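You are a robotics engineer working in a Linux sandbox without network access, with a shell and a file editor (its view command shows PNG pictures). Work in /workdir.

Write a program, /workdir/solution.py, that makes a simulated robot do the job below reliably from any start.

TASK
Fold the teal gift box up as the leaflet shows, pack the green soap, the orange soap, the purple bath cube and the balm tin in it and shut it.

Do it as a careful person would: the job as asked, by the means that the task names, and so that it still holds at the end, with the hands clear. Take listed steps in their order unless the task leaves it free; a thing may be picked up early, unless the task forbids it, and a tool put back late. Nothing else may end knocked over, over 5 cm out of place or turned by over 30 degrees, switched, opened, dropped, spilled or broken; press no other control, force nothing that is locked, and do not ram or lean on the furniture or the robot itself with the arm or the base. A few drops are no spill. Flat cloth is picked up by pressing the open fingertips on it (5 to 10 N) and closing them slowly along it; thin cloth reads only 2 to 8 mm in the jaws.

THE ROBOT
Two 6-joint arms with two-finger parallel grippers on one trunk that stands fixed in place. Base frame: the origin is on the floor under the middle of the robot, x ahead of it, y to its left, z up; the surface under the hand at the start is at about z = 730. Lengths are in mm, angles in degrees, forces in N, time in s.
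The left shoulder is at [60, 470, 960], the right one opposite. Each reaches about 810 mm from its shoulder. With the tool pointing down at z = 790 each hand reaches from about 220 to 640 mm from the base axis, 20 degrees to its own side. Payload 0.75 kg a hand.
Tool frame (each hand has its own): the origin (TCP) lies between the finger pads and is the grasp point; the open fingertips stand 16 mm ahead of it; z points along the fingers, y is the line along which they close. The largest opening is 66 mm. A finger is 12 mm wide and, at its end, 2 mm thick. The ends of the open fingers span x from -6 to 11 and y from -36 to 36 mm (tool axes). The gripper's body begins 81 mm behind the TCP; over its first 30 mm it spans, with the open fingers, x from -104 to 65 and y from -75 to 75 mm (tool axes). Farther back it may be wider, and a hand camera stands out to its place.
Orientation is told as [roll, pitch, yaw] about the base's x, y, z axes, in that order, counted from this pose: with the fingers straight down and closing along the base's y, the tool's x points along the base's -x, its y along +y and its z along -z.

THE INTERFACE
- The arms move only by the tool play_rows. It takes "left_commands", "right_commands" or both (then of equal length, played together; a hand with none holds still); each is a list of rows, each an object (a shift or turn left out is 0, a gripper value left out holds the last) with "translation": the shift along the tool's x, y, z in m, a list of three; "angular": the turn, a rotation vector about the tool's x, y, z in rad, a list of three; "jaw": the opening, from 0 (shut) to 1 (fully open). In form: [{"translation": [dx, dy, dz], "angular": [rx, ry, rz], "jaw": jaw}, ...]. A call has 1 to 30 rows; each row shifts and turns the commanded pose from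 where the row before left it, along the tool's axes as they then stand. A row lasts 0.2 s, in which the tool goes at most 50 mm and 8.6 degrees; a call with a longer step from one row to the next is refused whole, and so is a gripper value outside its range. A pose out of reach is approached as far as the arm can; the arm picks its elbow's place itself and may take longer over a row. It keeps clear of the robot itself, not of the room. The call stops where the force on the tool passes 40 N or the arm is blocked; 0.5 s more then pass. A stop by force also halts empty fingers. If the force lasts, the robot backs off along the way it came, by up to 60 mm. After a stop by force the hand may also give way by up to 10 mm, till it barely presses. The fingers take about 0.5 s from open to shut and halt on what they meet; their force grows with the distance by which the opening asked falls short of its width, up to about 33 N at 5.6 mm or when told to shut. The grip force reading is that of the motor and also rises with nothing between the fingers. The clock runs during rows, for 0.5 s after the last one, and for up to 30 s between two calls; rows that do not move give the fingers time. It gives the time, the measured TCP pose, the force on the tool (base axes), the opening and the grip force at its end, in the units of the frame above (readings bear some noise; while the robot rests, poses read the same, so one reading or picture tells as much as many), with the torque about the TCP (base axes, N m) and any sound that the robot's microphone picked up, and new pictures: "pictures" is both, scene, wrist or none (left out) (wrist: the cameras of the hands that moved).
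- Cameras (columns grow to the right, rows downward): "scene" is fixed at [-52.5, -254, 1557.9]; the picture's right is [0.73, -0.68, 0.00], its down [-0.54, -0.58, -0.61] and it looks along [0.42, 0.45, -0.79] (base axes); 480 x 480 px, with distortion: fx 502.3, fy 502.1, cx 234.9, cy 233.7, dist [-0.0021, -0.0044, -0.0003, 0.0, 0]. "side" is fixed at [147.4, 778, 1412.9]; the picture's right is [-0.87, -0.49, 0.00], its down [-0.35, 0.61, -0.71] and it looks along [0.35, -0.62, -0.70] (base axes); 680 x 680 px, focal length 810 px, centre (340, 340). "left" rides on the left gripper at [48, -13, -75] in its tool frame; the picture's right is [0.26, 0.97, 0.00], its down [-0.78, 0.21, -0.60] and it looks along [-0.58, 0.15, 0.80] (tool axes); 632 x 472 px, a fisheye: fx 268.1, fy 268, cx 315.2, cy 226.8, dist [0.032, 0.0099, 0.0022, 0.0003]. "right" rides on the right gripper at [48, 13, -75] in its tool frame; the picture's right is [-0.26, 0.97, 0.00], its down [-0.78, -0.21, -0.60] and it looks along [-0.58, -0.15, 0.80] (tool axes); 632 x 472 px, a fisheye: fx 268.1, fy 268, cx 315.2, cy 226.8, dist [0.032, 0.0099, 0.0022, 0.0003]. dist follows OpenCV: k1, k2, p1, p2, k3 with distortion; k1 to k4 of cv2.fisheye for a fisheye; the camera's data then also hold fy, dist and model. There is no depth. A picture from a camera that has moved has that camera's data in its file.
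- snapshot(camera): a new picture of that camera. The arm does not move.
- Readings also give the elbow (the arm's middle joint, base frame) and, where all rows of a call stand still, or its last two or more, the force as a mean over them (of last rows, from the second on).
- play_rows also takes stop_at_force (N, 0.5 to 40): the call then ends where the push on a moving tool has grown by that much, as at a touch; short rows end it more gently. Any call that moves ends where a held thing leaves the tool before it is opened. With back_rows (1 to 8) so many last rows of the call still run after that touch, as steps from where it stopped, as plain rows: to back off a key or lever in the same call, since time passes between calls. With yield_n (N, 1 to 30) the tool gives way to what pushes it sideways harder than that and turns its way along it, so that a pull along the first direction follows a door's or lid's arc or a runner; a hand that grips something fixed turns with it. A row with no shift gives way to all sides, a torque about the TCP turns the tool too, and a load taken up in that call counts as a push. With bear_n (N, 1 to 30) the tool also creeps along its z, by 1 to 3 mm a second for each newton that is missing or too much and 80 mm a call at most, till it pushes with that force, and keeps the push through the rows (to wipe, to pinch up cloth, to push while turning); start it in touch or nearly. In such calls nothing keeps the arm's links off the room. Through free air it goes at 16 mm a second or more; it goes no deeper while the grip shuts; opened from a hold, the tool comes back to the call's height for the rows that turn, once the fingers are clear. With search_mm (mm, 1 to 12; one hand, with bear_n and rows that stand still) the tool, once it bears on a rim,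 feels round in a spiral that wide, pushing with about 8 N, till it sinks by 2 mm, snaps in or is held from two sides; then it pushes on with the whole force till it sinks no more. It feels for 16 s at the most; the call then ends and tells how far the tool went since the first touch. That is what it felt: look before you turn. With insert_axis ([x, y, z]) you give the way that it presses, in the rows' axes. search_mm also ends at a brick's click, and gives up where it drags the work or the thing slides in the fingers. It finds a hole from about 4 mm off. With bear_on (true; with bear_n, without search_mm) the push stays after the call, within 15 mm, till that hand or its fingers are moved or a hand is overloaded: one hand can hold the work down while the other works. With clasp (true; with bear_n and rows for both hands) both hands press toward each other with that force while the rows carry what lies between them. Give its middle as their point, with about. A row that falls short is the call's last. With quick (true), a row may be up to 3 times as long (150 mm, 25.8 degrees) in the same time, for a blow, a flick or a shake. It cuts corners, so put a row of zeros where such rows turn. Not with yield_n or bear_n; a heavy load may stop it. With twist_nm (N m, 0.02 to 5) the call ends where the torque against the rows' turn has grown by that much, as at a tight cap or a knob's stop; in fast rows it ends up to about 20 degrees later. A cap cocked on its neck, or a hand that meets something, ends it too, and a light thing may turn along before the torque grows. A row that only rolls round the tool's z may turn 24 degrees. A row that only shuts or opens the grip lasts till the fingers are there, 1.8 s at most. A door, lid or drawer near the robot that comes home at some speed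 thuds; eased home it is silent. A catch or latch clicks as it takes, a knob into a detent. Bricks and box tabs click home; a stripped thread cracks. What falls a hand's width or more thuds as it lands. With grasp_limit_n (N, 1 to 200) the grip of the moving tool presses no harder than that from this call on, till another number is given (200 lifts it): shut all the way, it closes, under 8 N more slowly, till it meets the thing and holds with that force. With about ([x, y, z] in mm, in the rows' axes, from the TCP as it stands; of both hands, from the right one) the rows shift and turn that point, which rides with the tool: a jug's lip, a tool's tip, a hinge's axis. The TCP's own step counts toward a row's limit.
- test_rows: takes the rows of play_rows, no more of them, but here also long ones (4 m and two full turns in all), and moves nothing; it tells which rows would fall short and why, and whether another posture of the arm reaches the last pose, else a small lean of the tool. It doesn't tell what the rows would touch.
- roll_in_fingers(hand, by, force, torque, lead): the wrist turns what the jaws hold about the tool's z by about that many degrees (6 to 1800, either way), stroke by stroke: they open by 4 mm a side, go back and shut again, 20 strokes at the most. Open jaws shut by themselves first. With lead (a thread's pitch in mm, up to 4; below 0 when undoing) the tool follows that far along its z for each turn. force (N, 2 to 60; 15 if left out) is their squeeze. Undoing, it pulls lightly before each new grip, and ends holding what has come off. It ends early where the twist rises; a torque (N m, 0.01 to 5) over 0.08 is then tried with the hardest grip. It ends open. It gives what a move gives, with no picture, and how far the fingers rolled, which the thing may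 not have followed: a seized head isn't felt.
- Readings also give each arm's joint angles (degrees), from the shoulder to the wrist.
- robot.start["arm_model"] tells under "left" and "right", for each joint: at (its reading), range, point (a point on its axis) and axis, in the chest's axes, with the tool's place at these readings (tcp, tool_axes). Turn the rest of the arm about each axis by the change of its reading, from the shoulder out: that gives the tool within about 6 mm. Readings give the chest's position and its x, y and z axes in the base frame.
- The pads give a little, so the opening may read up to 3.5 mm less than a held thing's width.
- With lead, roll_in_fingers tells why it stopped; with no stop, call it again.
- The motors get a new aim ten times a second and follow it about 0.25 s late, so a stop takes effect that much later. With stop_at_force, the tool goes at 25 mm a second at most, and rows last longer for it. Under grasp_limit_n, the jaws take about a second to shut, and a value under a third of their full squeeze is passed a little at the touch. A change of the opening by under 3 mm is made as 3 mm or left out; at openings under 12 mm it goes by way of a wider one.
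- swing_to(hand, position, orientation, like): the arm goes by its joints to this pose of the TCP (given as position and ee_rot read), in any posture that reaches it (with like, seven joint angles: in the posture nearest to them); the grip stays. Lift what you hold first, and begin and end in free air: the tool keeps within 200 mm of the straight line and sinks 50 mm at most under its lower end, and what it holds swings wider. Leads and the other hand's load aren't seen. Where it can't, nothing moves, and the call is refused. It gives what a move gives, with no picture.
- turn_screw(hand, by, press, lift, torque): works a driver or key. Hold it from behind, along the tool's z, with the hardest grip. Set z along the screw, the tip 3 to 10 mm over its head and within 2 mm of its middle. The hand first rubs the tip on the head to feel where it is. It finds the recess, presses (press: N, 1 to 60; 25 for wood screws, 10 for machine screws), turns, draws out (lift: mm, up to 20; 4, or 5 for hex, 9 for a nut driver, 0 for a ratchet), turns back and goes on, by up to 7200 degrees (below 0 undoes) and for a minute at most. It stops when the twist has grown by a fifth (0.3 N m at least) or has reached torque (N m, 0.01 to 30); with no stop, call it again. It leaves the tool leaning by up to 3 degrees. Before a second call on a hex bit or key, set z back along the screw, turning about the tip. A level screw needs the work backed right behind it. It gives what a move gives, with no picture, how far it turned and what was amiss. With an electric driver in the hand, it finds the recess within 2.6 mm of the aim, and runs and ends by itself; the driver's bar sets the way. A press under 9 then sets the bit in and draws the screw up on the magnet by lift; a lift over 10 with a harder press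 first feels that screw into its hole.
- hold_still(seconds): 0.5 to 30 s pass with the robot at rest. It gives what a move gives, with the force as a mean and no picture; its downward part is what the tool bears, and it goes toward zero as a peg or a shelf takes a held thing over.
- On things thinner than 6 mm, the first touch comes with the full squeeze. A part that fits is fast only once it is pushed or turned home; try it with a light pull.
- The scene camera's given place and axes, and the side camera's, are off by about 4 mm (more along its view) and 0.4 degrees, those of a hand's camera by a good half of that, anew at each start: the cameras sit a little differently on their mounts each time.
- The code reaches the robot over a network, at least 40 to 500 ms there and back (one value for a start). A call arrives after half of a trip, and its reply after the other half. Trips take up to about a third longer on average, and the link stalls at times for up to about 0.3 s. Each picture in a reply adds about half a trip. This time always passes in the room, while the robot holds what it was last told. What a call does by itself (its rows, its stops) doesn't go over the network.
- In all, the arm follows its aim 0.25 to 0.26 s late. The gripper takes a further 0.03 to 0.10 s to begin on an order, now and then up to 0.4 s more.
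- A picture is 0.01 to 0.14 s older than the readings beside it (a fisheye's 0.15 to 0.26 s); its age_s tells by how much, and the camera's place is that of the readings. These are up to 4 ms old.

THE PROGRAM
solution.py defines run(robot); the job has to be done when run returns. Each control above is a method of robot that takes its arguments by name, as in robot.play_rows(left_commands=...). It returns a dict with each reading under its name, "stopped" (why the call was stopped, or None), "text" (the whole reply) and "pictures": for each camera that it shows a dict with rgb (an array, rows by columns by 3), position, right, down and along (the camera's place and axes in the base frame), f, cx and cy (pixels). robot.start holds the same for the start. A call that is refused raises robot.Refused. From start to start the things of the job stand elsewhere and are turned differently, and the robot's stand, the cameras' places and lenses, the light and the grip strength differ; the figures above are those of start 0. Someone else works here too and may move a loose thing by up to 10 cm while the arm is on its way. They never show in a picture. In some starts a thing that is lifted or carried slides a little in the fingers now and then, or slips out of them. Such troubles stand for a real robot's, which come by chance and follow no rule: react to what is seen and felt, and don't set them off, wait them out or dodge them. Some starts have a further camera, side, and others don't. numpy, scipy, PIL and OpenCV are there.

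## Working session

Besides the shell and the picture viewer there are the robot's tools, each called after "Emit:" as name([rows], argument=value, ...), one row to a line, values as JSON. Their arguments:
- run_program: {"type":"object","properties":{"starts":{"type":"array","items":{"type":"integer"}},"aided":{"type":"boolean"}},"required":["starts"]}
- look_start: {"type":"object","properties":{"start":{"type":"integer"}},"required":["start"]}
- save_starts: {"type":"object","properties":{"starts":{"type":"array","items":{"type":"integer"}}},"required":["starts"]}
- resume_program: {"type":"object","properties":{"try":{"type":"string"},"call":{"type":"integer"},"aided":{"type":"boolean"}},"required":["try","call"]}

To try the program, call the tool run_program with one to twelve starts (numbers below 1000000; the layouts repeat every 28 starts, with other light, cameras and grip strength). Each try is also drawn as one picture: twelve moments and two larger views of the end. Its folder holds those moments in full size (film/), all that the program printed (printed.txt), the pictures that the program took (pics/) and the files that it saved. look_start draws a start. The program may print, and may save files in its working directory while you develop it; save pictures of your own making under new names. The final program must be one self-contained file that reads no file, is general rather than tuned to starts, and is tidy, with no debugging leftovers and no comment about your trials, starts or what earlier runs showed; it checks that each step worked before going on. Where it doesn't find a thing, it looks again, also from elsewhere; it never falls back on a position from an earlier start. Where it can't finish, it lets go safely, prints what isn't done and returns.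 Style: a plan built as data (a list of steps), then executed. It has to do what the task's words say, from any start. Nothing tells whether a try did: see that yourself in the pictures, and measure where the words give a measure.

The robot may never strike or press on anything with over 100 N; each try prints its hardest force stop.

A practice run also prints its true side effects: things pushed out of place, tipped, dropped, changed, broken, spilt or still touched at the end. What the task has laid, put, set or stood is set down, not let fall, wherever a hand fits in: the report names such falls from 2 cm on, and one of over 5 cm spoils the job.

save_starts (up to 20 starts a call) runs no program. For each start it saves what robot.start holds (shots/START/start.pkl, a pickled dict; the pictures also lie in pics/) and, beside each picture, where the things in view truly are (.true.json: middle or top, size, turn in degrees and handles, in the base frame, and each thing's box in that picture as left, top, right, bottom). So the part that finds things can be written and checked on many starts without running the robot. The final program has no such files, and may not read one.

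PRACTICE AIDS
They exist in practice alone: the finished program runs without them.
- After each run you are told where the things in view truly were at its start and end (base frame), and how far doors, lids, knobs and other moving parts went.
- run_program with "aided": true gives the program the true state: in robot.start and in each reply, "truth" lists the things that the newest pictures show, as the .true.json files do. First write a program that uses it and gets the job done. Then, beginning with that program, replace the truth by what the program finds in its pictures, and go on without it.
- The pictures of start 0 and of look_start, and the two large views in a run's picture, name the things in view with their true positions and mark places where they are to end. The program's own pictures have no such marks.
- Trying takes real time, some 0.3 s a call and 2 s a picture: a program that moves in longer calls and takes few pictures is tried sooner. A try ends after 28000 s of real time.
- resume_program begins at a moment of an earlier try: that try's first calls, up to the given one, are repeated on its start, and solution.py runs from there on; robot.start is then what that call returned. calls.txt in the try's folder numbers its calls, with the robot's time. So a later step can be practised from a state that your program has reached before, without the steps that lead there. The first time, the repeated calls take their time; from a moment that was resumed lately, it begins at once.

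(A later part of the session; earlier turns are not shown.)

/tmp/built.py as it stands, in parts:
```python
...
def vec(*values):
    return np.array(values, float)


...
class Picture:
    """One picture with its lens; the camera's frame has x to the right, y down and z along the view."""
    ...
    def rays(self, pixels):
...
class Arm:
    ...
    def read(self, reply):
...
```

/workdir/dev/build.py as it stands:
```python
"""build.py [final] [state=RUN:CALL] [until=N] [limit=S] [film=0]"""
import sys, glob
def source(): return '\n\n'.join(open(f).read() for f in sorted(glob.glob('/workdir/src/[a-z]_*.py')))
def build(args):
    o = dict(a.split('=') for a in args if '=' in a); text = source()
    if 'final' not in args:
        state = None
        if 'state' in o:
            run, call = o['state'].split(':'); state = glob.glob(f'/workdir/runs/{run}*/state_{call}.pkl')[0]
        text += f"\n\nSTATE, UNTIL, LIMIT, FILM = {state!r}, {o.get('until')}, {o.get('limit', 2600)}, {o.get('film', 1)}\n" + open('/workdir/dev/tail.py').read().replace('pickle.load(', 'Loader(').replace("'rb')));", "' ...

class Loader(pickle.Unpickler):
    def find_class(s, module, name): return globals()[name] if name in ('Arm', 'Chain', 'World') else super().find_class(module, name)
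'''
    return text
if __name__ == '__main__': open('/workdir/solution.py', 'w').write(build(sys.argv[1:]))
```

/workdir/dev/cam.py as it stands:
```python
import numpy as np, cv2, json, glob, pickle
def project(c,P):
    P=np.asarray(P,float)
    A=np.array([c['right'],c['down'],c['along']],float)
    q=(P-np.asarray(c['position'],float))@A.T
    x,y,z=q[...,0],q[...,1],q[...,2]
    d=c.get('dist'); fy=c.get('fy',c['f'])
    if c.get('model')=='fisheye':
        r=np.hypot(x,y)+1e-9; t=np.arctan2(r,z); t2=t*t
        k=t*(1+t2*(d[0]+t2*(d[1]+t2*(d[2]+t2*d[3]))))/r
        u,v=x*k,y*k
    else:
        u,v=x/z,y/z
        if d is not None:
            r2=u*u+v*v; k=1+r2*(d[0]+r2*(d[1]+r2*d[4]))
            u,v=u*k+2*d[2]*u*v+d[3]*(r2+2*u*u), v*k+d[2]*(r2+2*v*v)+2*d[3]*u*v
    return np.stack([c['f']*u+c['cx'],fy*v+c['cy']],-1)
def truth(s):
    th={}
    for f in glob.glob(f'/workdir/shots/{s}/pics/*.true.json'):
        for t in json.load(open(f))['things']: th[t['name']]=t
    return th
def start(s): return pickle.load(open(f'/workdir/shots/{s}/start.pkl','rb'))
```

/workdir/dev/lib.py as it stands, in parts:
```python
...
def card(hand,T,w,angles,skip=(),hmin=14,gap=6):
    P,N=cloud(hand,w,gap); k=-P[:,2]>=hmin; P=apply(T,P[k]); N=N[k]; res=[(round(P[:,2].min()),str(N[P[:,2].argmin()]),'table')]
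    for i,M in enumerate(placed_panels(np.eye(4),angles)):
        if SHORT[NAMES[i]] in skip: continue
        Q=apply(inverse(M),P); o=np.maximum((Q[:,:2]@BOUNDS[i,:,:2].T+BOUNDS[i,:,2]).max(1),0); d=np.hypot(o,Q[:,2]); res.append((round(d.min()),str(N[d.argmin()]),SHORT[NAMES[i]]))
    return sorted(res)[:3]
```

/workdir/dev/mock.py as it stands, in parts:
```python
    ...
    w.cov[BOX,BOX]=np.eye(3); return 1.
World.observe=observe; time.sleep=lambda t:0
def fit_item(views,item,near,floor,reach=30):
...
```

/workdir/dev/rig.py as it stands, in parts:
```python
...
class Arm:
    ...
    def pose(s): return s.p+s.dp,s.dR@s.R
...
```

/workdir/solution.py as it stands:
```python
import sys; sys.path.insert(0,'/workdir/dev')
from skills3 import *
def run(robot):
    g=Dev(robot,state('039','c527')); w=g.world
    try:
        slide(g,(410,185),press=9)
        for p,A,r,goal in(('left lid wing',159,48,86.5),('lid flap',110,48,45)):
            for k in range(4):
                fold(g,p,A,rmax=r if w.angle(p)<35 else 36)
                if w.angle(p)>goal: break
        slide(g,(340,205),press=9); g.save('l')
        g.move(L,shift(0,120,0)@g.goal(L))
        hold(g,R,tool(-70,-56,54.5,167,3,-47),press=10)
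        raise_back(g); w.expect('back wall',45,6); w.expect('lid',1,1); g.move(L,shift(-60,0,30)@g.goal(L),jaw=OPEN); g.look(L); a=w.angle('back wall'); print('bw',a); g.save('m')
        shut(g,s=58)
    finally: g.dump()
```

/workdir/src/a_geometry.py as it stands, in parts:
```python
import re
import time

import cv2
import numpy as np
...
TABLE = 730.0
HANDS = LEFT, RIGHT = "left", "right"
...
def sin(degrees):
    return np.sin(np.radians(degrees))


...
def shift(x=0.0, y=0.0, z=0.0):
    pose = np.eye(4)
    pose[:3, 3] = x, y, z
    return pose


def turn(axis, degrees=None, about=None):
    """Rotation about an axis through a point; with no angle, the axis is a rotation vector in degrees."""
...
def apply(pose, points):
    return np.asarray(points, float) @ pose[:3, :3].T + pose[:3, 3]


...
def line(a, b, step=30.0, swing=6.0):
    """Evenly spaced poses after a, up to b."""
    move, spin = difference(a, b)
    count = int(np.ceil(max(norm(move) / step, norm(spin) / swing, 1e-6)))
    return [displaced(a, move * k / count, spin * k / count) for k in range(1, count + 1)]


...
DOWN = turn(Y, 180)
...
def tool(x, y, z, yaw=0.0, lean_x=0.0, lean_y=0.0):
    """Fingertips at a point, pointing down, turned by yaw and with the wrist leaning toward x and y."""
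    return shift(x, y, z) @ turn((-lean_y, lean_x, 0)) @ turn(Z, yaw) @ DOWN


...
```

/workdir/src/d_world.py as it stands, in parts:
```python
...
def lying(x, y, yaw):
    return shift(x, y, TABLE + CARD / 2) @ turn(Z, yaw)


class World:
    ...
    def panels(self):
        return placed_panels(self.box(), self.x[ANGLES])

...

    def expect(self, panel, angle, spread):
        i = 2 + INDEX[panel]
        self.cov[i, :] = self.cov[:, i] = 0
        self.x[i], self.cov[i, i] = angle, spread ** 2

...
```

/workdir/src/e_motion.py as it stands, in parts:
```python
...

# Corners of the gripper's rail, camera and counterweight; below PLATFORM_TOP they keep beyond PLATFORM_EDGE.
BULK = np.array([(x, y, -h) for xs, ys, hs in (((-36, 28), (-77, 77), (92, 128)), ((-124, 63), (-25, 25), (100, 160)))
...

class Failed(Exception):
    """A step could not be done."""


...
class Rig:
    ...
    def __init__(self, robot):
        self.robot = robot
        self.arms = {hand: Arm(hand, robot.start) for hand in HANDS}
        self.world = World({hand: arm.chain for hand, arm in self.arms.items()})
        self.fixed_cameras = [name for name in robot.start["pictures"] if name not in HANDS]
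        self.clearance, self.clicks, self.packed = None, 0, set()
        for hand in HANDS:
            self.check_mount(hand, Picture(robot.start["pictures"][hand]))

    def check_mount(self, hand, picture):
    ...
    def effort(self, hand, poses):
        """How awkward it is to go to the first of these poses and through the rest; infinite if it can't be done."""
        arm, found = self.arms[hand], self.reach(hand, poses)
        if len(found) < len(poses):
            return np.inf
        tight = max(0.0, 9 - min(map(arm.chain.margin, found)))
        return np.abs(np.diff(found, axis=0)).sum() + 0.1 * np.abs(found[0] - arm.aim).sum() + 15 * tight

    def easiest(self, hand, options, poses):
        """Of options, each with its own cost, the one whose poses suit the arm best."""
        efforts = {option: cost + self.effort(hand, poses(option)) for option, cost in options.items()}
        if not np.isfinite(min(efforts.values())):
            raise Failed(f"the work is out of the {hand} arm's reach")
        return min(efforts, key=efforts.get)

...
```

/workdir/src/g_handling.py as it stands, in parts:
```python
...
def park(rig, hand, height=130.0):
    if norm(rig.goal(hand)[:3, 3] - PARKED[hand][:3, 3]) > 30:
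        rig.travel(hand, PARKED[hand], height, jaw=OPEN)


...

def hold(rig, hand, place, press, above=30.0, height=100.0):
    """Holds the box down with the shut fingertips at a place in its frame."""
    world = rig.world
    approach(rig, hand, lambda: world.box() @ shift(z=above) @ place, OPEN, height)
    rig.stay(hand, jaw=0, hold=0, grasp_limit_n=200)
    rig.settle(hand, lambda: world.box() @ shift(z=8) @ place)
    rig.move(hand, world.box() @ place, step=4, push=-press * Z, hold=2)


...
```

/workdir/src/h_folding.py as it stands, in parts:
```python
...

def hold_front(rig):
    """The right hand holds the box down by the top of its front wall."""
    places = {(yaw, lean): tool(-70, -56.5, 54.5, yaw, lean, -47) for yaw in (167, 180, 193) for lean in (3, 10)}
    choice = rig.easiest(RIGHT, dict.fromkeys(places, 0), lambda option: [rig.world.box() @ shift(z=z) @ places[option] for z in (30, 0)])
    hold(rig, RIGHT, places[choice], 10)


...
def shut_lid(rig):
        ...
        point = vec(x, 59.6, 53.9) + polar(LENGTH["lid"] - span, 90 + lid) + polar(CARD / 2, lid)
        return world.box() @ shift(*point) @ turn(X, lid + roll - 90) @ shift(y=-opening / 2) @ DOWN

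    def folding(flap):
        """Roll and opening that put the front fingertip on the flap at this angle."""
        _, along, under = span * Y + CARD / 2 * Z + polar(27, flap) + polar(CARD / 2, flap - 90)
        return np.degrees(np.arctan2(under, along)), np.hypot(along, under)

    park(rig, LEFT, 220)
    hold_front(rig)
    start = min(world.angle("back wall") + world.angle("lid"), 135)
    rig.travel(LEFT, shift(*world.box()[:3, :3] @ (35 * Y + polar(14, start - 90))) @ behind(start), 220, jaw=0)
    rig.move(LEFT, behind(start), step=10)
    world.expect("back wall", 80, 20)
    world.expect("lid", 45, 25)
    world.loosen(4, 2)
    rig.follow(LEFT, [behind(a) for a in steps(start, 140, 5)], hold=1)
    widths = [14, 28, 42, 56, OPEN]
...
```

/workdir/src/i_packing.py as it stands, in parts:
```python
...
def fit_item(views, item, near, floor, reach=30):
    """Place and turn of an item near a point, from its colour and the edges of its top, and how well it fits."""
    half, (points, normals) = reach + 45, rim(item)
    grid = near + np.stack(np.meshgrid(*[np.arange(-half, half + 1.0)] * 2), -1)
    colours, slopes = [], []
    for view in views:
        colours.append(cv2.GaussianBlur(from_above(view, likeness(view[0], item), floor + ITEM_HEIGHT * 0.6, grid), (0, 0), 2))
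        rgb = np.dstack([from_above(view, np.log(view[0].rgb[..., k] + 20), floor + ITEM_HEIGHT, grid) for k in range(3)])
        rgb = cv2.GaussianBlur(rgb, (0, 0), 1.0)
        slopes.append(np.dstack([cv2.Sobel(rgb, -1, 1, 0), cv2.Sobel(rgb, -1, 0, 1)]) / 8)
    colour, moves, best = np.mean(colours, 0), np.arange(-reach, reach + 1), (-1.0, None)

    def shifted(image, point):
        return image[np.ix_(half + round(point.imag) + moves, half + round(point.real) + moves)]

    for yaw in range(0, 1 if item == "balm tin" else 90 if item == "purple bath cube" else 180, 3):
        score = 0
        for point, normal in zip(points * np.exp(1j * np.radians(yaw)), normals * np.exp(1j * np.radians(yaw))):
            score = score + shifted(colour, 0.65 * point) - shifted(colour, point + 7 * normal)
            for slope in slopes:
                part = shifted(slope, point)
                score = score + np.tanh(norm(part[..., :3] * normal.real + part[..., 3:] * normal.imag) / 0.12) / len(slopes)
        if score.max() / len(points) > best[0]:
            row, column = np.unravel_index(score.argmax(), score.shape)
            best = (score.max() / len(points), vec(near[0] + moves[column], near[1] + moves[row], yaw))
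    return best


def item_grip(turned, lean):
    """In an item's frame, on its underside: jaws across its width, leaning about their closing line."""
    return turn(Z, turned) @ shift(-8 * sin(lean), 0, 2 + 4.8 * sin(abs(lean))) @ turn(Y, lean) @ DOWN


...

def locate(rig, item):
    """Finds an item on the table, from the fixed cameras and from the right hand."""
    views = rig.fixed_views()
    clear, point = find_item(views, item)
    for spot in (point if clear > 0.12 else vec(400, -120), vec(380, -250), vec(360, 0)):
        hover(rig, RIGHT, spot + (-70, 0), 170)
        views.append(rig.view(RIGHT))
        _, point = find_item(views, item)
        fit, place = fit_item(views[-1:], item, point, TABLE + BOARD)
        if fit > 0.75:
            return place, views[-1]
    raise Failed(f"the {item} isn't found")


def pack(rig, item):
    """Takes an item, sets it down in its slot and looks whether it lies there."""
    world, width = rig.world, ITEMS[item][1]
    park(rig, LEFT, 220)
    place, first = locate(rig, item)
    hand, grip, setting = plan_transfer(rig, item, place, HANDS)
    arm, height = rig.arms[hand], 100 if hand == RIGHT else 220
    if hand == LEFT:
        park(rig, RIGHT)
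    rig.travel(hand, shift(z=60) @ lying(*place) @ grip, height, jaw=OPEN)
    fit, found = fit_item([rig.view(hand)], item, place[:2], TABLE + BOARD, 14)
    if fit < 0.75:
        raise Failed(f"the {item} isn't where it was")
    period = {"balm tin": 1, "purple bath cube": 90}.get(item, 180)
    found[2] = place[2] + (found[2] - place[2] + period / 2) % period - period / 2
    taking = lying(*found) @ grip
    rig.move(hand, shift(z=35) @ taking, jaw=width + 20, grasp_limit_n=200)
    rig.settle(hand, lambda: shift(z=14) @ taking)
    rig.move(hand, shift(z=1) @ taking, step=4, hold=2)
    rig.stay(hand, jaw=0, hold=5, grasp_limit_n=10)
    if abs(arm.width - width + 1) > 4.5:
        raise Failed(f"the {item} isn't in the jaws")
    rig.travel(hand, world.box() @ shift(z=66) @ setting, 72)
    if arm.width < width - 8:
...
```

View /tmp/m0.png

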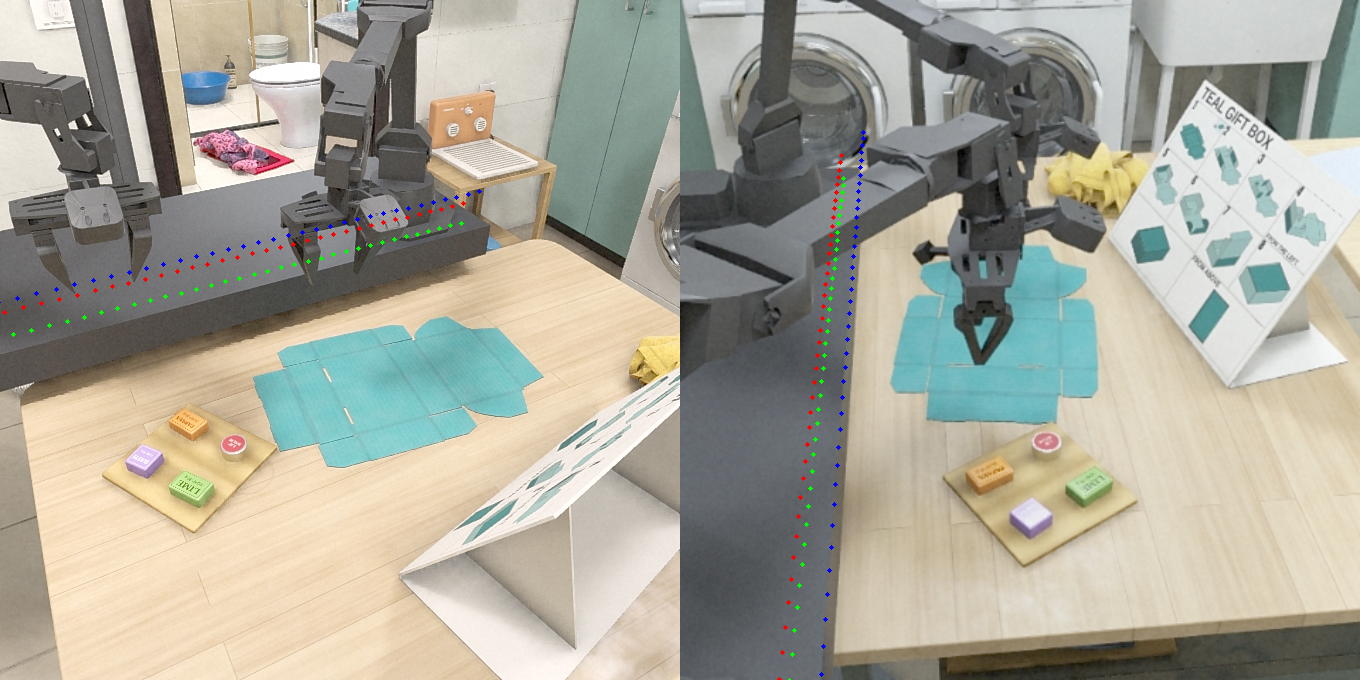

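```bash
cd /workdir; cat > /tmp/a.py <<'E'
exec(open('/workdir/dev/lib.py').read())
from cam import *
d=start(19)
for c,px in(('side',[(488,223),(0,357),(487,250),(0,390)]),('scene',[(143*480/680,660*480/680),(163*480/680,400*480/680)])):
    p=Picture(d['pictures'][c])
    for u in px:
        r=p.rays(vec(*u))@p.pose[:3,:3].T; print(c,u,[(p.pose[:3,3]+r*(z-p.pose[2,3])/r[2]).round() for z in(780,820,860,900)])
E
python3 /tmp/a.py; python3 - <<'E'
import sys; sys.path.insert(0,'/workdir/dev')
from cam import *
m=start(19)['arm_model']['left']; print(m['point'][:2])
E
```

```text
side (488, 223) [array([ 79., 679., 780.]), array([142., 624., 820.]), array([204., 569., 860.]), array([266., 514., 900.])]
side (0, 357) [array([ 107., -284.,  780.]), array([ 168., -275.,  820.]), array([ 228., -267.,  860.]), array([ 289., -258.,  900.])]
side (487, 250) [array([174., 603., 780.]), array([230., 553., 820.]), array([286., 503., 860.]), array([342., 453., 900.])]
side (0, 390) [array([ 191., -289.,  780.]), array([ 246., -280.,  820.]), array([ 301., -271.,  860.]), array([ 356., -262.,  900.])]
scene (100.94117647058823, 465.88235294117646) [array([ 167., -317.,  780.]), array([ 174., -344.,  820.]), array([ 181., -371.,  860.]), array([ 187., -398.,  900.])]
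scene (115.05882352941177, 282.3529411764706) [array([167.,  59., 780.]), array([174.,  12., 820.]), array([180., -34., 860.]), array([187., -81., 900.])]
[[60.0, 470.0, -48.0], [60.0, 470.0, 0.0]]
```

```bash
cd /workdir; python3 - <<'E'
s=open('src/e_motion.py').read()
a=s.index('# Corners of the gripper'); b=s.index('class Failed')
s=s[:a]+'''# Corners of the gripper's rail and of its camera parts; below PLATFORM_TOP they keep beyond PLATFORM_EDGE.
BULK = np.array([(x, y, -h) for xs, ys, hs in (((-36, 28), (-77, 77), (92, 128)), ((-124, -36), (-25, 25), (110, 160)),
                                               ((20, 63), (-29, 29), (82, 112))) for x in xs for y in ys for h in hs], float)
PLATFORM_EDGE, PLATFORM_TOP = 186.0, 842.0


'''+s[b:]
open('src/e_motion.py','w').write(s)
E
export OMP_NUM_THREADS=1; python3 dev/mock.py -c 19; grep '##' /tmp/mock/19/trace.txt | cut -c1-150
```

```text
19 shut the lid: a pose is out of the right arm's reach
shut the lid: a pose is out of the right arm's reach
shut the lid: a pose is out of the right arm's reach
shut the lid: a pose is out of the right arm's reach
Not done: shut the lid
   t 1032 cpu 24 strokes 29 carries 4
    467 t899 FAILED Failed("a pose is out of the right arm's reach") ['shut_lid:1576', 'follow:767', 'postures:747']
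    485 t939 FAILED Failed("a pose is out of the right arm's reach") ['shut_lid:1576', 'follow:767', 'postures:747']
    503 t978 FAILED Failed("a pose is out of the right arm's reach") ['shut_lid:1576', 'follow:767', 'postures:747']
    521 t1018 FAILED Failed("a pose is out of the right arm's reach") ['shut_lid:1576', 'follow:767', 'postures:747']
    near ('l', 'lift_a_side>lever', 'table') (-3, 'f-1_50')
    near ('l', 'stand_up>bend', 'table') (-7, 'rail')
    near ('l', 'stand_up>bend', 'rs') (2, 'rail')
    near ('r', 'turn_ears>hold>approach>travel', 'table') (4, 'f-1_0')
    near ('r', 'turn_ears>hold', 'table') (-22, 'rail')
    near ('r', 'fold_front>roll_over', 'iw') (0, 'f1_36')
    near ('l', 'stand_up>lever', 'rs') (2, 'block')
    near ('l', 'stand_up>lever', 'lid') (2, 'f-1_50')
    near ('l', 'stand_up>lever', 'table') (-1, 'f-1_50')
    near ('l', 'stand_up>lever', 'rlw') (0, 'f1_50')
    near ('l', 'stand_up>bend', 'rlw') (1, 'rail')
    near ('l', 'stand_up>bend', 'lid') (3, 'rail')
    near ('l', 'raise_back', 'flap') (0, 'f1_50')
    near ('r', 'pack>travel', 'fw') (7, 'f-1_0')
    near ('r', 'pack>release', 'ls') (0, 'f-1_66')
    near ('l', 'pack>release', 'rs') (3, 'f-1_50')
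    near ('r', 'pack', 'iw') (0, 'f1_50')
    near ('r', 'pack>release', 'iw') (0, 'f1_50')
    near ('r', 'shut_lid>hold_front>hold>approach>travel', 'flap') (3, 'f-1_14')
0 t0 ## find the blank |  @0 0 0
10 t21 ## lift a side |  @376 228 -9
24 t43 ## stand up the right side | rs=20 @376 228 -9
50 t97 ## stand up the left side | rs=85 @423 239 0
63 t119 ## stand up the left side | rs=85 ls=20 @423 239 0
77 t149 ## turn in three ears | rs=85 ls=85 @423 239 0
122 t243 ## turn in the last ear | rs=85 ls=85 rfe=86 rbe=86 lbe=86 @423 239 0
140 t277 ## roll the front wall over and lock it | rs=85 ls=85 rfe=86 lfe=86 rbe=86 lbe=86 @423 239 0
154 t300 ## roll the front wall over and lock it | rs=85 ls=85 rfe=86 lfe=86 rbe=86 lbe=86 iw=20 @423 239 0
184 t357 ## roll the front wall over and lock it | rs=85 ls=85 rfe=86 lfe=86 rbe=86 lbe=86 fw=18 wt=3 iw=22 @329 224 0
197 t383 ## roll the front wall over and lock it | rs=85 ls=85 rfe=86 lfe=86 rbe=86 lbe=86 fw=18 wt=3 iw=72 @329 224 0
235 t454 ## stand up the right lid wing | rs=89 ls=89 rfe=89 lfe=89 rbe=86 lbe=86 fw=90 wt=90 iw=90 @329 154 0
259 t495 ## stand up the right lid wing | rs=89 ls=89 rfe=89 lfe=89 rbe=86 lbe=86 fw=90 wt=90 iw=90 rlw=20 @423 175 -0
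273 t526 ## stand up the right lid wing | rs=89 ls=89 rfe=89 lfe=89 rbe=86 lbe=86 fw=90 wt=90 iw=90 rlw=85 @423 175 -0
287 t554 ## stand up the left lid wing | rs=89 ls=89 rfe=89 lfe=89 rbe=86 lbe=86 fw=90 wt=90 iw=90 rlw=91 @423 175 -0
300 t576 ## stand up the left lid wing | rs=89 ls=89 rfe=89 lfe=89 rbe=86 lbe=86 fw=90 wt=90 iw=90 rlw=91 llw=20 @423 175 -0
314 t606 ## stand up the left lid wing | rs=89 ls=89 rfe=89 lfe=89 rbe=86 lbe=86 fw=90 wt=90 iw=90 rlw=91 llw=85 @423 175 -0
328 t635 ## stand up the lid flap | rs=89 ls=89 rfe=89 lfe=89 rbe=86 lbe=86 fw=90 wt=90 iw=90 rlw=91 llw=91 @423 175 -0
341 t653 ## stand up the lid flap | rs=89 ls=89 rfe=89 lfe=89 rbe=86 lbe=86 fw=90 wt=90 iw=90 flap=20 rlw=91 llw=91 @423 175 -0
355 t677 ## raise the back wall | rs=89 ls=89 rfe=89 lfe=89 rbe=86 lbe=86 fw=90 wt=90 iw=90 flap=55 rlw=91 llw=91 @423 175 -0
385 t739 ## pack the purple bath cube | rs=89 ls=89 rfe=89 lfe=89 rbe=86 lbe=86 fw=90 wt=90 iw=90 bw=36 flap=55 rlw=91 llw=91 @339 124 0
403 t773 ## pack the balm tin | rs=89 ls=89 rfe=89 lfe=89 rbe=86 lbe=86 fw=90 wt=90 iw=90 bw=36 flap=55 rlw=91 llw=91 @339 124 0
421 t809 ## pack the green soap | rs=89 ls=89 rfe=89 lfe=89 rbe=86 lbe=86 fw=90 wt=90 iw=90 bw=36 flap=55 rlw=91 llw=91 @339 124 0
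439 t841 ## pack the orange soap | rs=89 ls=89 rfe=89 lfe=89 rbe=86 lbe=86 fw=90 wt=90 iw=90 bw=36 flap=55 rlw=91 llw=91 @339 124 0
456 t869 ## shut the lid | rs=89 ls=89 rfe=89 lfe=89 rbe=86 lbe=86 fw=90 wt=90 iw=90 bw=36 flap=55 rlw=91 llw=91 @339 124 0
474 t913 ## shut the lid | rs=89 ls=89 rfe=89 lfe=89 rbe=86 lbe=86 fw=90 wt=90 iw=90 bw=80 lid=45 flap=55 rlw=91 llw=91 @339 124 0
492 t953 ## shut the lid | rs=89 ls=89 rfe=89 lfe=89 rbe=86 lbe=86 fw=90 wt=90 iw=90 bw=80 lid=45 flap=55 rlw=91 llw=91 @339 124 0
510 t993 ## shut the lid | rs=89 ls=89 rfe=89 lfe=89 rbe=86 lbe=86 fw=90 wt=90 iw=90 bw=80 lid=45 flap=55 rlw=91 llw=91 @339 124 0
528 t1032 ## end rs=89 ls=89 rfe=89 lfe=89 rbe=86 lbe=86 fw=90 wt=90 iw=90 bw=80 lid=45 flap=55 rlw=91 llw=91 @339 124 0
```

```bash
cd /workdir; grep -h "hold(g,R" runs/0*/solution.py | cut -c1-220 | sort | uniq -c | sort -rn | head -12; sed -i 's/^World.observe=observe;/STIFFNESS=STIFFNESS*1e6; LEADS=LEADS*0; World.observe=observe;/' dev/mock.py; sed -n 1574,1578p /tmp/built.py;  export OMP_NUM_THREADS=1; python3 dev/mock.py -c 19 | grep -v "^shut"; grep -A22 '## shut' /tmp/mock/19/trace.txt | head -24 | cut -c1-160; grep -E "^R|R pack|L pack" /tmp/mock/19/trace.txt | grep "pack:" | cut -c1-120
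```

```text
      2         hold(g,R,tool(-70,-56,54.5,180,3,-47),press=10)
      2         hold(g,R,tool(-55,-160,.75,0,-12,-30)); g.save('c')
      2         hold(g,R,tool(-20,-56,54.5,0,10,-45),press=10)
      2         g.travel(L,w.box()@tool(0,100,130,90),jaw=OPEN); let_go(g,R,40); hold(g,R,tool(74,-162,.75,0,-5,-33),height=TABLE+40)
      1         hold(g,R,tool(-70,-56,54.5,167,3,-47),press=10)
    rig.follow(LEFT, [astride(50, r, w) for r, w in zip(rolls, widths)], jaw=widths, hold=1)
    holder = rig.goal(RIGHT)
    rig.follow(RIGHT, [shift(*world.box()[:3, :3] @ way) @ holder for way in ((0, 0, 1), (0, -5, 2), (0, -11, 1), (0, -11, -10))])
    roll, width = rolls[-1], widths[-1]
    rig.follow(LEFT, [astride(lid, roll, width) for lid in steps(50, 71, 3)], hold=1)
19 shut the lid: a pose is out of the right arm's reach
Not done: shut the lid
   t 1034 cpu 24 strokes 29 carries 4
    465 t894 FAILED Failed("a pose is out of the right arm's reach") ['shut_lid:1576', 'follow:767', 'postures:747']
    484 t936 FAILED Failed("a pose is out of the right arm's reach") ['shut_lid:1576', 'follow:767', 'postures:747']
    503 t977 FAILED Failed("a pose is out of the right arm's reach") ['shut_lid:1576', 'follow:767', 'postures:747']
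    522 t1019 FAILED Failed("a pose is out of the right arm's reach") ['shut_lid:1576', 'follow:767', 'postures:747']
    near ('l', 'stand_up>bend', 'table') (-6, 'rail')
    near ('l', 'stand_up>bend', 'rs') (3, 'rail')
    near ('r', 'turn_ears>hold>approach>travel', 'table') (4, 'f-1_0')
    near ('r', 'fold_front>roll_over', 'iw') (0, 'f1_36')
    near ('r', 'fold_front>press_tabs', 'iw') (3, 'f1_50')
    near ('l', 'stand_up>bend', 'rlw') (1, 'rail')
    near ('l', 'raise_back', 'flap') (0, 'f1_50')
    near ('r', 'pack>travel', 'fw') (6, 'f-1_0')
    near ('r', 'pack>release', 'ls') (0, 'f-1_66')
    near ('r', 'pack', 'ls') (3, 'f-1_50')
    near ('l', 'pack>release', 'rs') (3, 'f-1_50')
    near ('r', 'pack', 'iw') (0, 'f1_50')
    near ('r', 'pack>release', 'iw') (0, 'f1_50')
    near ('r', 'shut_lid>hold_front>hold>approach>travel', 'fw') (11, 'f1_0')
    near ('r', 'shut_lid>hold_front>hold>approach>travel', 'flap') (5, 'f-1_24')
454 t866 ## shut the lid | rs=89 ls=89 rfe=89 lfe=89 rbe=86 lbe=86 fw=90 wt=90 iw=90 bw=36 flap=55 rlw=91 llw=91 @337 125 0
455 t872 R hold>approach>travel:799 30 [-66 -20 100][ -38   33 -135] e[0 0 0] F[0 0 0] w66.0
456 t875 R hold>approach>travel:799 9 [-70 -57  84][ -47   -3 -179] e[0 0 0] F[0 0 0] w66.0
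457 t875    look r hold_front>hold>approach:982 1.00  rs=89 ls=89 rfe=89 lfe=89 rbe=86 lbe=86 fw=90 wt=90 iw=90 bw=36 flap=55 rlw=91 llw=91 @337 125 0 moved[0. 
458 t876 R shut_lid>hold_front>hold:993 1 [-70 -57  84][ -47   -3 -179] e[0 0 0] F[0 0 0] w0.0
459 t878 R hold_front>hold>settle:842 5 [-70 -56  63][ -47   -3 -179] e[0 0 0] F[0 0 0] w0.0
460 t879 R shut_lid>hold_front>hold:995 5 [-70 -57  55][ -47   -3 -179] e[0 0 0] F[0 0 0] w0.0
461 t883 L shut_lid>travel:799 15 [ 58 240  71][-50   0   0] e[0 0 0] F[0 0 0] w0.0
462 t885 L shut_lid:1566 5 [ 58 196  82][-50   0   0] e[0 0 0] F[0 0 0] w0.0
463 t890 L shut_lid:1570 22 [58  9 98][-44   0   0] e[0 0 0] F[0 0 0] w0.0
464 t891 L shut_lid:1572 6 [ 58 -15 120][-44   0   0] e[0 0 0] F[0 0 0] w66.0
465 t894 L shut_lid:1574 12 [ 58 -13  99][-4  0  0] e[0 0 0] F[0 0 0] w44.10655582461795
465 t894 FAILED Failed("a pose is out of the right arm's reach") ['shut_lid:1576', 'follow:767', 'postures:747']
466 t896 L let_go:1740 3 [ 58 -13  99][-4  0  0] e[0 0 0] F[0 0 0] w62.10655582461795
467 t897 L let_go>withdraw:808 6 [ 58 -11 159][-4  0  0] e[0 0 0] F[0 0 0] w62.10655582461795
468 t899 R let_go:1740 3 [-70 -57  55][ -47   -3 -179] e[0 0 0] F[0 0 0] w18.0
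469 t900 R let_go>withdraw:808 5 [-69 -75 103][ -47   -3 -179] e[0 0 0] F[0 0 0] w18.0
470 t907 R park>travel:799 30 [ -27 -415  199][0 0 0] e[0 0 0] F[0 0 0] w66.0
471 t908 R park>travel:799 1 [ -27 -415  199][0 0 0] e[0 0 0] F[0 0 0] w66.0
472 t910 L inspect>hover>travel:799 7 [ 48  30 199][0 0 0] e[0 0 0] F[0 0 0] w66.0
473 t910    look l inspect:972 1.00  rs=89 ls=89 rfe=89 lfe=89 rbe=86 lbe=86 fw=90 wt=90 iw=90 bw=80 lid=45 flap=55 rlw=91 llw=91 @337 125 0 moved[0. 0. 0.]
473 t910 ## shut the lid | rs=89 ls=89 rfe=89 lfe=89 rbe=86 lbe=86 fw=90 wt=90 iw=90 bw=80 lid=45 flap=55 rlw=91 llw=91 @337 125 0
474 t913 L shut_lid>park>travel:799 12 [ -7 305 199][0 0 0] e[0 0 0] F[0 0 0] w66.0
475 t920 R hold>approach>travel:799 30 [-70 -56  85][ -47   -3 -179] e[0 0 0] F[0 0 0] w66.0
391 t751 R pack:1690 1 [  48 -253   39][  0  30 -54] e[0 0 0] F[0 0 0] w56.0
393 t754 R pack:1692 6 [  48 -253    5][  0  30 -54] e[0 0 0] F[0 0 0] w56.0
394 t756 R pack:1693 6 [  48 -253    5][  0  30 -54] e[0 0 0] F[0 0 0] w35.0
397 t764 R pack:1700 9 [-38  36   5][  0  30 -90] e[0 0 0] F[0 0 0] w35.0
399 t767 R pack:1702 5 [-38  36  80][  0  30 -90] e[0 0 0] F[0 0 0] w49.0
409 t785 L pack:1690 1 [  84 -141   38][  0 -12 -60] e[0 0 0] F[0 0 0] w57.0
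411 t789 L pack:1692 6 [  84 -141    4][  0 -12 -60] e[0 0 0] F[0 0 0] w57.0
412 t790 L pack:1693 6 [  84 -141    4][  0 -12 -60] e[0 0 0] F[0 0 0] w36.0
415 t801 L pack:1700 8 [38 34  4][  0 -12  90] e[0 0 0] F[0 0 0] w36.0
417 t803 L pack:1702 5 [38 34 79][  0 -12  90] e[0 0 0] F[0 0 0] w50.0
427 t820 R pack:1690 1 [ 128 -212   38][  0 -18  34] e[0 0 0] F[0 0 0] w53.0
429 t823 R pack:1692 6 [ 128 -212    4][  0 -18  34] e[0 0 0] F[0 0 0] w53.0
430 t825 R pack:1693 6 [ 128 -212    4][  0 -18  34] e[0 0 0] F[0 0 0] w32.0
433 t832 R pack:1700 8 [-38 -17   4][  0 -18  90] e[0 0 0] F[0 0 0] w32.0
435 t835 R pack:1702 5 [-38 -17  79][  0 -18  90] e[0 0 0] F[0 0 0] w46.0
444 t848 R pack:1690 1 [  12 -182   39][  0 -24  27] e[0 0 0] F[0 0 0] w53.0
446 t851 R pack:1692 6 [  12 -182    5][  0 -24  27] e[0 0 0] F[0 0 0] w53.0
447 t853 R pack:1693 6 [  12 -182    5][  0 -24  27] e[0 0 0] F[0 0 0] w32.0
450 t861 R pack:1700 9 [ 38 -16   5][  0 -24  90] e[0 0 0] F[0 0 0] w32.0
452 t864 R pack:1702 5 [ 38 -16  80][  0 -24  90] e[0 0 0] F[0 0 0] w46.0
```

```bash
cd /workdir; python3 - <<'E'
import re
def sub(f,a,b,n=1):
    s=open(f).read(); assert s.count(a)>=1,(f,a); open(f,'w').write(s.replace(a,b) if n==0 else s.replace(a,b,n))
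s=open('src/e_motion.py').read()
a=s.index('# Corners of the gripper'); b=s.index('class Failed')
s=s[:a]+'''# Points of the gripper's rail and of its camera parts; below PLATFORM_TOP they keep beyond PLATFORM_EDGE.
BULK = np.array([(x, y, -h) for spans in (((-36, 28), (-77, 77), (92, 128)), ((-124, -36), (-25, 25), (110, 160)),
                                          ((20, 63), (-29, 29), (82, 112)))
                 for x, y, h in product(*(np.linspace(a, b, (b - a) // 12 + 2) for a, b in spans))])
PLATFORM_EDGE, PLATFORM_TOP = 186.0, 842.0


def hand_points(width):
    """Points of the gripper and along its fingers' edges, without their tips."""
    return np.vstack([BULK, [(x, sign * (width / 2 + y), -h) for h in range(14, 68, 3) for sign in (1, -1)
                             for x in (-4.8 - 0.35 * h, 4.8 + 0.21 * h) for y in (0, 2.7 + 0.4 * h)]])


'''+s[b:]
open('src/e_motion.py','w').write(s)
sub('src/a_geometry.py','import time\n','import time\nfrom itertools import product\n')
sub('src/d_world.py','''    def expect(self''','''    def gap(self, points):
        """How near points come to the card."""
        poses = self.panels()
        local = (points - poses[:, None, :3, 3]) @ poses[:, :3, :3]
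        outside = (local[..., :2] @ BOUNDS[:, :, :2].transpose(0, 2, 1) + BOUNDS[:, None, :, 2]).max(2)
        return np.hypot(outside.clip(0), local[..., 2]).min()

    def expect(self''')
sub('src/g_handling.py','above=30.0','above=42.0')
sub('src/h_folding.py','''def hold_front(rig):
    """The right hand holds the box down by the top of its front wall."""
    places = {(yaw, lean): tool(-70, -56.5, 54.5, yaw, lean, -47) for yaw in (167, 180, 193) for lean in (3, 10)}
    choice = rig.easiest(RIGHT, dict.fromkeys(places, 0), lambda option: [rig.world.box() @ shift(z=z) @ places[option] for z in (30, 0)])
''','''def hold_front(rig):
    """The right hand holds the box down by the top of its front wall."""
    places = {(yaw, lean): tool(-70, -56.5, 54.5, yaw, lean, -47) for yaw in (155, 167, 193, 205) for lean in (3, 10)}
    choice = rig.easiest(RIGHT, {option: abs(option[0] - 180) for option in places}, lambda option: [
        rig.world.box() @ shift(*way) @ places[option] for way in ((0, 0, 42), (0, 0, 0), (0, -11, -10), (0, -48, 24))])
''')
sub('src/h_folding.py','''    park(rig, LEFT, 220)
    hold_front(rig)''','''    for hand in HANDS:
        park(rig, hand, 220 if hand == LEFT else 130)
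    hold_front(rig)''')
s=open('src/i_packing.py').read()
s='''# Where each item goes in the box, and how far behind its middle it is gripped.
SLOTS = {"purple bath cube": (-33, 32, 0), "balm tin": (33, 32, 0), "green soap": (-33, -19, 9), "orange soap": (33, -19, 9)}
SYMMETRY = {"purple bath cube": 90, "balm tin": 30, "green soap": 180, "orange soap": 180}
'''+s[s.index('\n\n\ndef rim')+1:]
s=s.replace('''range(0, 1 if item == "balm tin" else 90 if item == "purple bath cube" else 180, 3)''','''range(0, 1 if item == "balm tin" else SYMMETRY[item], 3)''')
s=s[:s.index('def item_grip')]+'''def item_grip(turned, lean, behind):
    """In an item's frame, on its underside: jaws across its width, leaning about their closing line."""
    along = -np.copysign(behind, lean) - 8 * sin(lean)
    return turn(Z, turned) @ shift(along, 0, 2 + 4.8 * sin(abs(lean))) @ turn(Y, lean) @ DOWN


def resting(place, floor):
    return shift(*place[:2], floor) @ turn(Z, place[2])


def plan_transfer(rig, item, place):
    """The hand, its grip on an item that lies at a place, and its pose in the box's frame for setting it down."""
    x, y, behind = SLOTS[item]
    box, points, options = rig.world.box(), hand_points(ITEMS[item][1] + 13), []
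    for hand, lean, side in product(HANDS, np.arange(0.5, 44, 3), (1, -1)):
        setting = shift(x, y, CARD / 2) @ item_grip(-90 * side, side * lean, behind)
        gap = rig.world.gap(apply(box @ setting, points))
        if gap < 3:
            continue
        cost = 6 * lean + 25 * max(0, 8 - gap) + rig.effort(hand, [box @ shift(z=z) @ setting for z in (66, 0)])
        for turned in range(0, 360, SYMMETRY[item]) if cost < min(options, default=[np.inf])[0] else ():
            grip = item_grip(turned, side * lean, behind)
            total = cost + rig.effort(hand, [resting(place, TABLE + z) @ grip for z in (66, BOARD)])
            options.append((total, len(options), hand, grip, setting))
    if not np.isfinite(min(options, default=[np.inf])[0]):
        raise Failed(f"neither arm can take the {item} to the box")
    return min(options)[2:]


'''+s[s.index('def locate'):]
s=s.replace('plan_transfer(rig, item, place, HANDS)','plan_transfer(rig, item, place)').replace('lying(*place) @ grip','resting(place, TABLE + BOARD) @ grip').replace('lying(*found) @ grip','resting(found, TABLE + BOARD) @ grip')
s=s.replace('''{"balm tin": 1, "purple bath cube": 90}.get(item, 180)''','''1 if item == "balm tin" else SYMMETRY[item]''')
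open('src/i_packing.py','w').write(s)
E
export OMP_NUM_THREADS=1; (python3 dev/mock.py $(seq 0 13) > /tmp/a.txt 2>&1 &  python3 dev/mock.py $(seq 14 27) > /tmp/b.txt 2>&1; wait); cat /tmp/a.txt /tmp/b.txt | sed -E 's/^ +[0-9]+ t[0-9]+ /    /' | grep -E "^[0-9]|FAILED|cpu|Error" | uniq -c | cut -c1-190
```

```text
      1 0 raise the back wall: the work is out of the right arm's reach
      1    t 713 cpu 10 strokes 23 carries 4
      3     FAILED Failed("the work is out of the right arm's reach") ['raise_back:1540', 'hold_front:1526', 'easiest:777']
      1 1 raise the back wall: the work is out of the right arm's reach
      1    t 711 cpu 10 strokes 23 carries 4
      3     FAILED Failed("the work is out of the right arm's reach") ['raise_back:1540', 'hold_front:1526', 'easiest:777']
      1 2 stand up the right side: a pose is out of the left arm's reach
      1    t 156 cpu 4 strokes 12 carries 0
      9     FAILED Failed("a pose is out of the left arm's reach") ['stand_up:1282', 'make_room:1127', 'carry:1112', 'pinch:1041', 'settle:857', 'move:786', 'follow:782', 'postures:762']
      1 3 raise the back wall: the work is out of the right arm's reach
      1    t 715 cpu 11 strokes 23 carries 4
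      3     FAILED Failed("the work is out of the right arm's reach") ['raise_back:1540', 'hold_front:1526', 'easiest:777']
      1 4 raise the back wall: the work is out of the right arm's reach
      1    t 715 cpu 12 strokes 23 carries 4
      3     FAILED Failed("the work is out of the right arm's reach") ['raise_back:1540', 'hold_front:1526', 'easiest:777']
      1 5 lift a side: a pose is out of the left arm's reach
      1    t 176 cpu 6 strokes 13 carries 0
      1     FAILED Failed("a pose is out of the left arm's reach") ['lift_a_side:1273', 'lever:1213', 'settle:857', 'move:786', 'follow:782', 'postures:762']
      9     FAILED Failed("a pose is out of the left arm's reach") ['stand_up:1282', 'make_room:1127', 'carry:1112', 'pinch:1041', 'settle:857', 'move:786', 'follow:782', 'postures:762']
      1 6 raise the back wall: the work is out of the right arm's reach
      1    t 717 cpu 10 strokes 23 carries 4
      3     FAILED Failed("the work is out of the right arm's reach") ['raise_back:1540', 'hold_front:1526', 'easiest:777']
      1 7 raise the back wall: the work is out of the right arm's reach
      1    t 712 cpu 11 strokes 23 carries 4
      3     FAILED Failed("the work is out of the right arm's reach") ['raise_back:1540', 'hold_front:1526', 'easiest:777']
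      1 8 raise the back wall: the work is out of the right arm's reach
      1    t 717 cpu 11 strokes 23 carries 4
      3     FAILED Failed("the work is out of the right arm's reach") ['raise_back:1540', 'hold_front:1526', 'easiest:777']
      1 9 raise the back wall: the work is out of the right arm's reach
      1    t 718 cpu 11 strokes 23 carries 4
      3     FAILED Failed("the work is out of the right arm's reach") ['raise_back:1540', 'hold_front:1526', 'easiest:777']
      1 10 raise the back wall: the work is out of the right arm's reach
      1    t 720 cpu 12 strokes 23 carries 4
      3     FAILED Failed("the work is out of the right arm's reach") ['raise_back:1540', 'hold_front:1526', 'easiest:777']
      1 11 raise the back wall: the work is out of the right arm's reach
      1    t 716 cpu 12 strokes 23 carries 4
      3     FAILED Failed("the work is out of the right arm's reach") ['raise_back:1540', 'hold_front:1526', 'easiest:777']
      1 12 raise the back wall: the work is out of the right arm's reach
      1    t 715 cpu 11 strokes 23 carries 4
      3     FAILED Failed("the work is out of the right arm's reach") ['raise_back:1540', 'hold_front:1526', 'easiest:777']
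      1 13 The box is folded, packed and shut.
      1    t 943 cpu 18 strokes 26 carries 4
      1 14 raise the back wall: the work is out of the right arm's reach
      1    t 712 cpu 10 strokes 23 carries 4
      3     FAILED Failed("the work is out of the right arm's reach") ['raise_back:1540', 'hold_front:1526', 'easiest:777']
      1 15 raise the back wall: the work is out of the right arm's reach
      1    t 706 cpu 10 strokes 23 carries 4
      3     FAILED Failed("the work is out of the right arm's reach") ['raise_back:1540', 'hold_front:1526', 'easiest:777']
      1 16 The box is folded, packed and shut.
      1    t 923 cpu 16 strokes 26 carries 4
      1 17 raise the back wall: the work is out of the right arm's reach
      1    t 711 cpu 12 strokes 23 carries 4
      3     FAILED Failed("the work is out of the right arm's reach") ['raise_back:1540', 'hold_front:1526', 'easiest:777']
      1 18 raise the back wall: the work is out of the right arm's reach
      1    t 714 cpu 11 strokes 23 carries 4
      3     FAILED Failed("the work is out of the right arm's reach") ['raise_back:1540', 'hold_front:1526', 'easiest:777']
      1 19 The box is folded, packed and shut.
      1    t 920 cpu 16 strokes 26 carries 4
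      1 20 raise the back wall: the work is out of the right arm's reach
      1    t 713 cpu 11 strokes 23 carries 4
      3     FAILED Failed("the work is out of the right arm's reach") ['raise_back:1540', 'hold_front:1526', 'easiest:777']
      1 21 raise the back wall: the work is out of the right arm's reach
      1    t 711 cpu 11 strokes 23 carries 4
      3     FAILED Failed("the work is out of the right arm's reach") ['raise_back:1540', 'hold_front:1526', 'easiest:777']
      1 22 raise the back wall: the work is out of the right arm's reach
      1    t 717 cpu 11 strokes 23 carries 4
      3     FAILED Failed("the work is out of the right arm's reach") ['raise_back:1540', 'hold_front:1526', 'easiest:777']
      1 23 stand up the right side: a pose is out of the left arm's reach
      1    t 175 cpu 5 strokes 12 carries 0
      9     FAILED Failed("a pose is out of the left arm's reach") ['stand_up:1282', 'make_room:1127', 'carry:1112', 'pinch:1041', 'settle:857', 'move:786', 'follow:782', 'postures:762']
      1 24 raise the back wall: the work is out of the right arm's reach
      1    t 710 cpu 11 strokes 23 carries 4
      3     FAILED Failed("the work is out of the right arm's reach") ['raise_back:1540', 'hold_front:1526', 'easiest:777']
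      1 25 turn in the last ear: the work is out of the right arm's reach
      1    t 256 cpu 5 strokes 11 carries 1
      4     FAILED Failed("the work is out of the right arm's reach") ['turn_ears:1327', 'easiest:777']
      1 26 lift a side: a pose is out of the left arm's reach
      1    t 189 cpu 6 strokes 13 carries 0
      1     FAILED Failed("a pose is out of the left arm's reach") ['lift_a_side:1273', 'lever:1221', 'move:786', 'follow:782', 'postures:762']
      9     FAILED Failed("a pose is out of the left arm's reach") ['stand_up:1282', 'make_room:1127', 'carry:1112', 'pinch:1041', 'settle:857', 'move:786', 'follow:782', 'postures:762']
      1 27 raise the back wall: the work is out of the right arm's reach
      1    t 729 cpu 13 strokes 24 carries 4
      3     FAILED Failed("the work is out of the right arm's reach") ['raise_back:1540', 'hold_front:1526', 'easiest:777']
```

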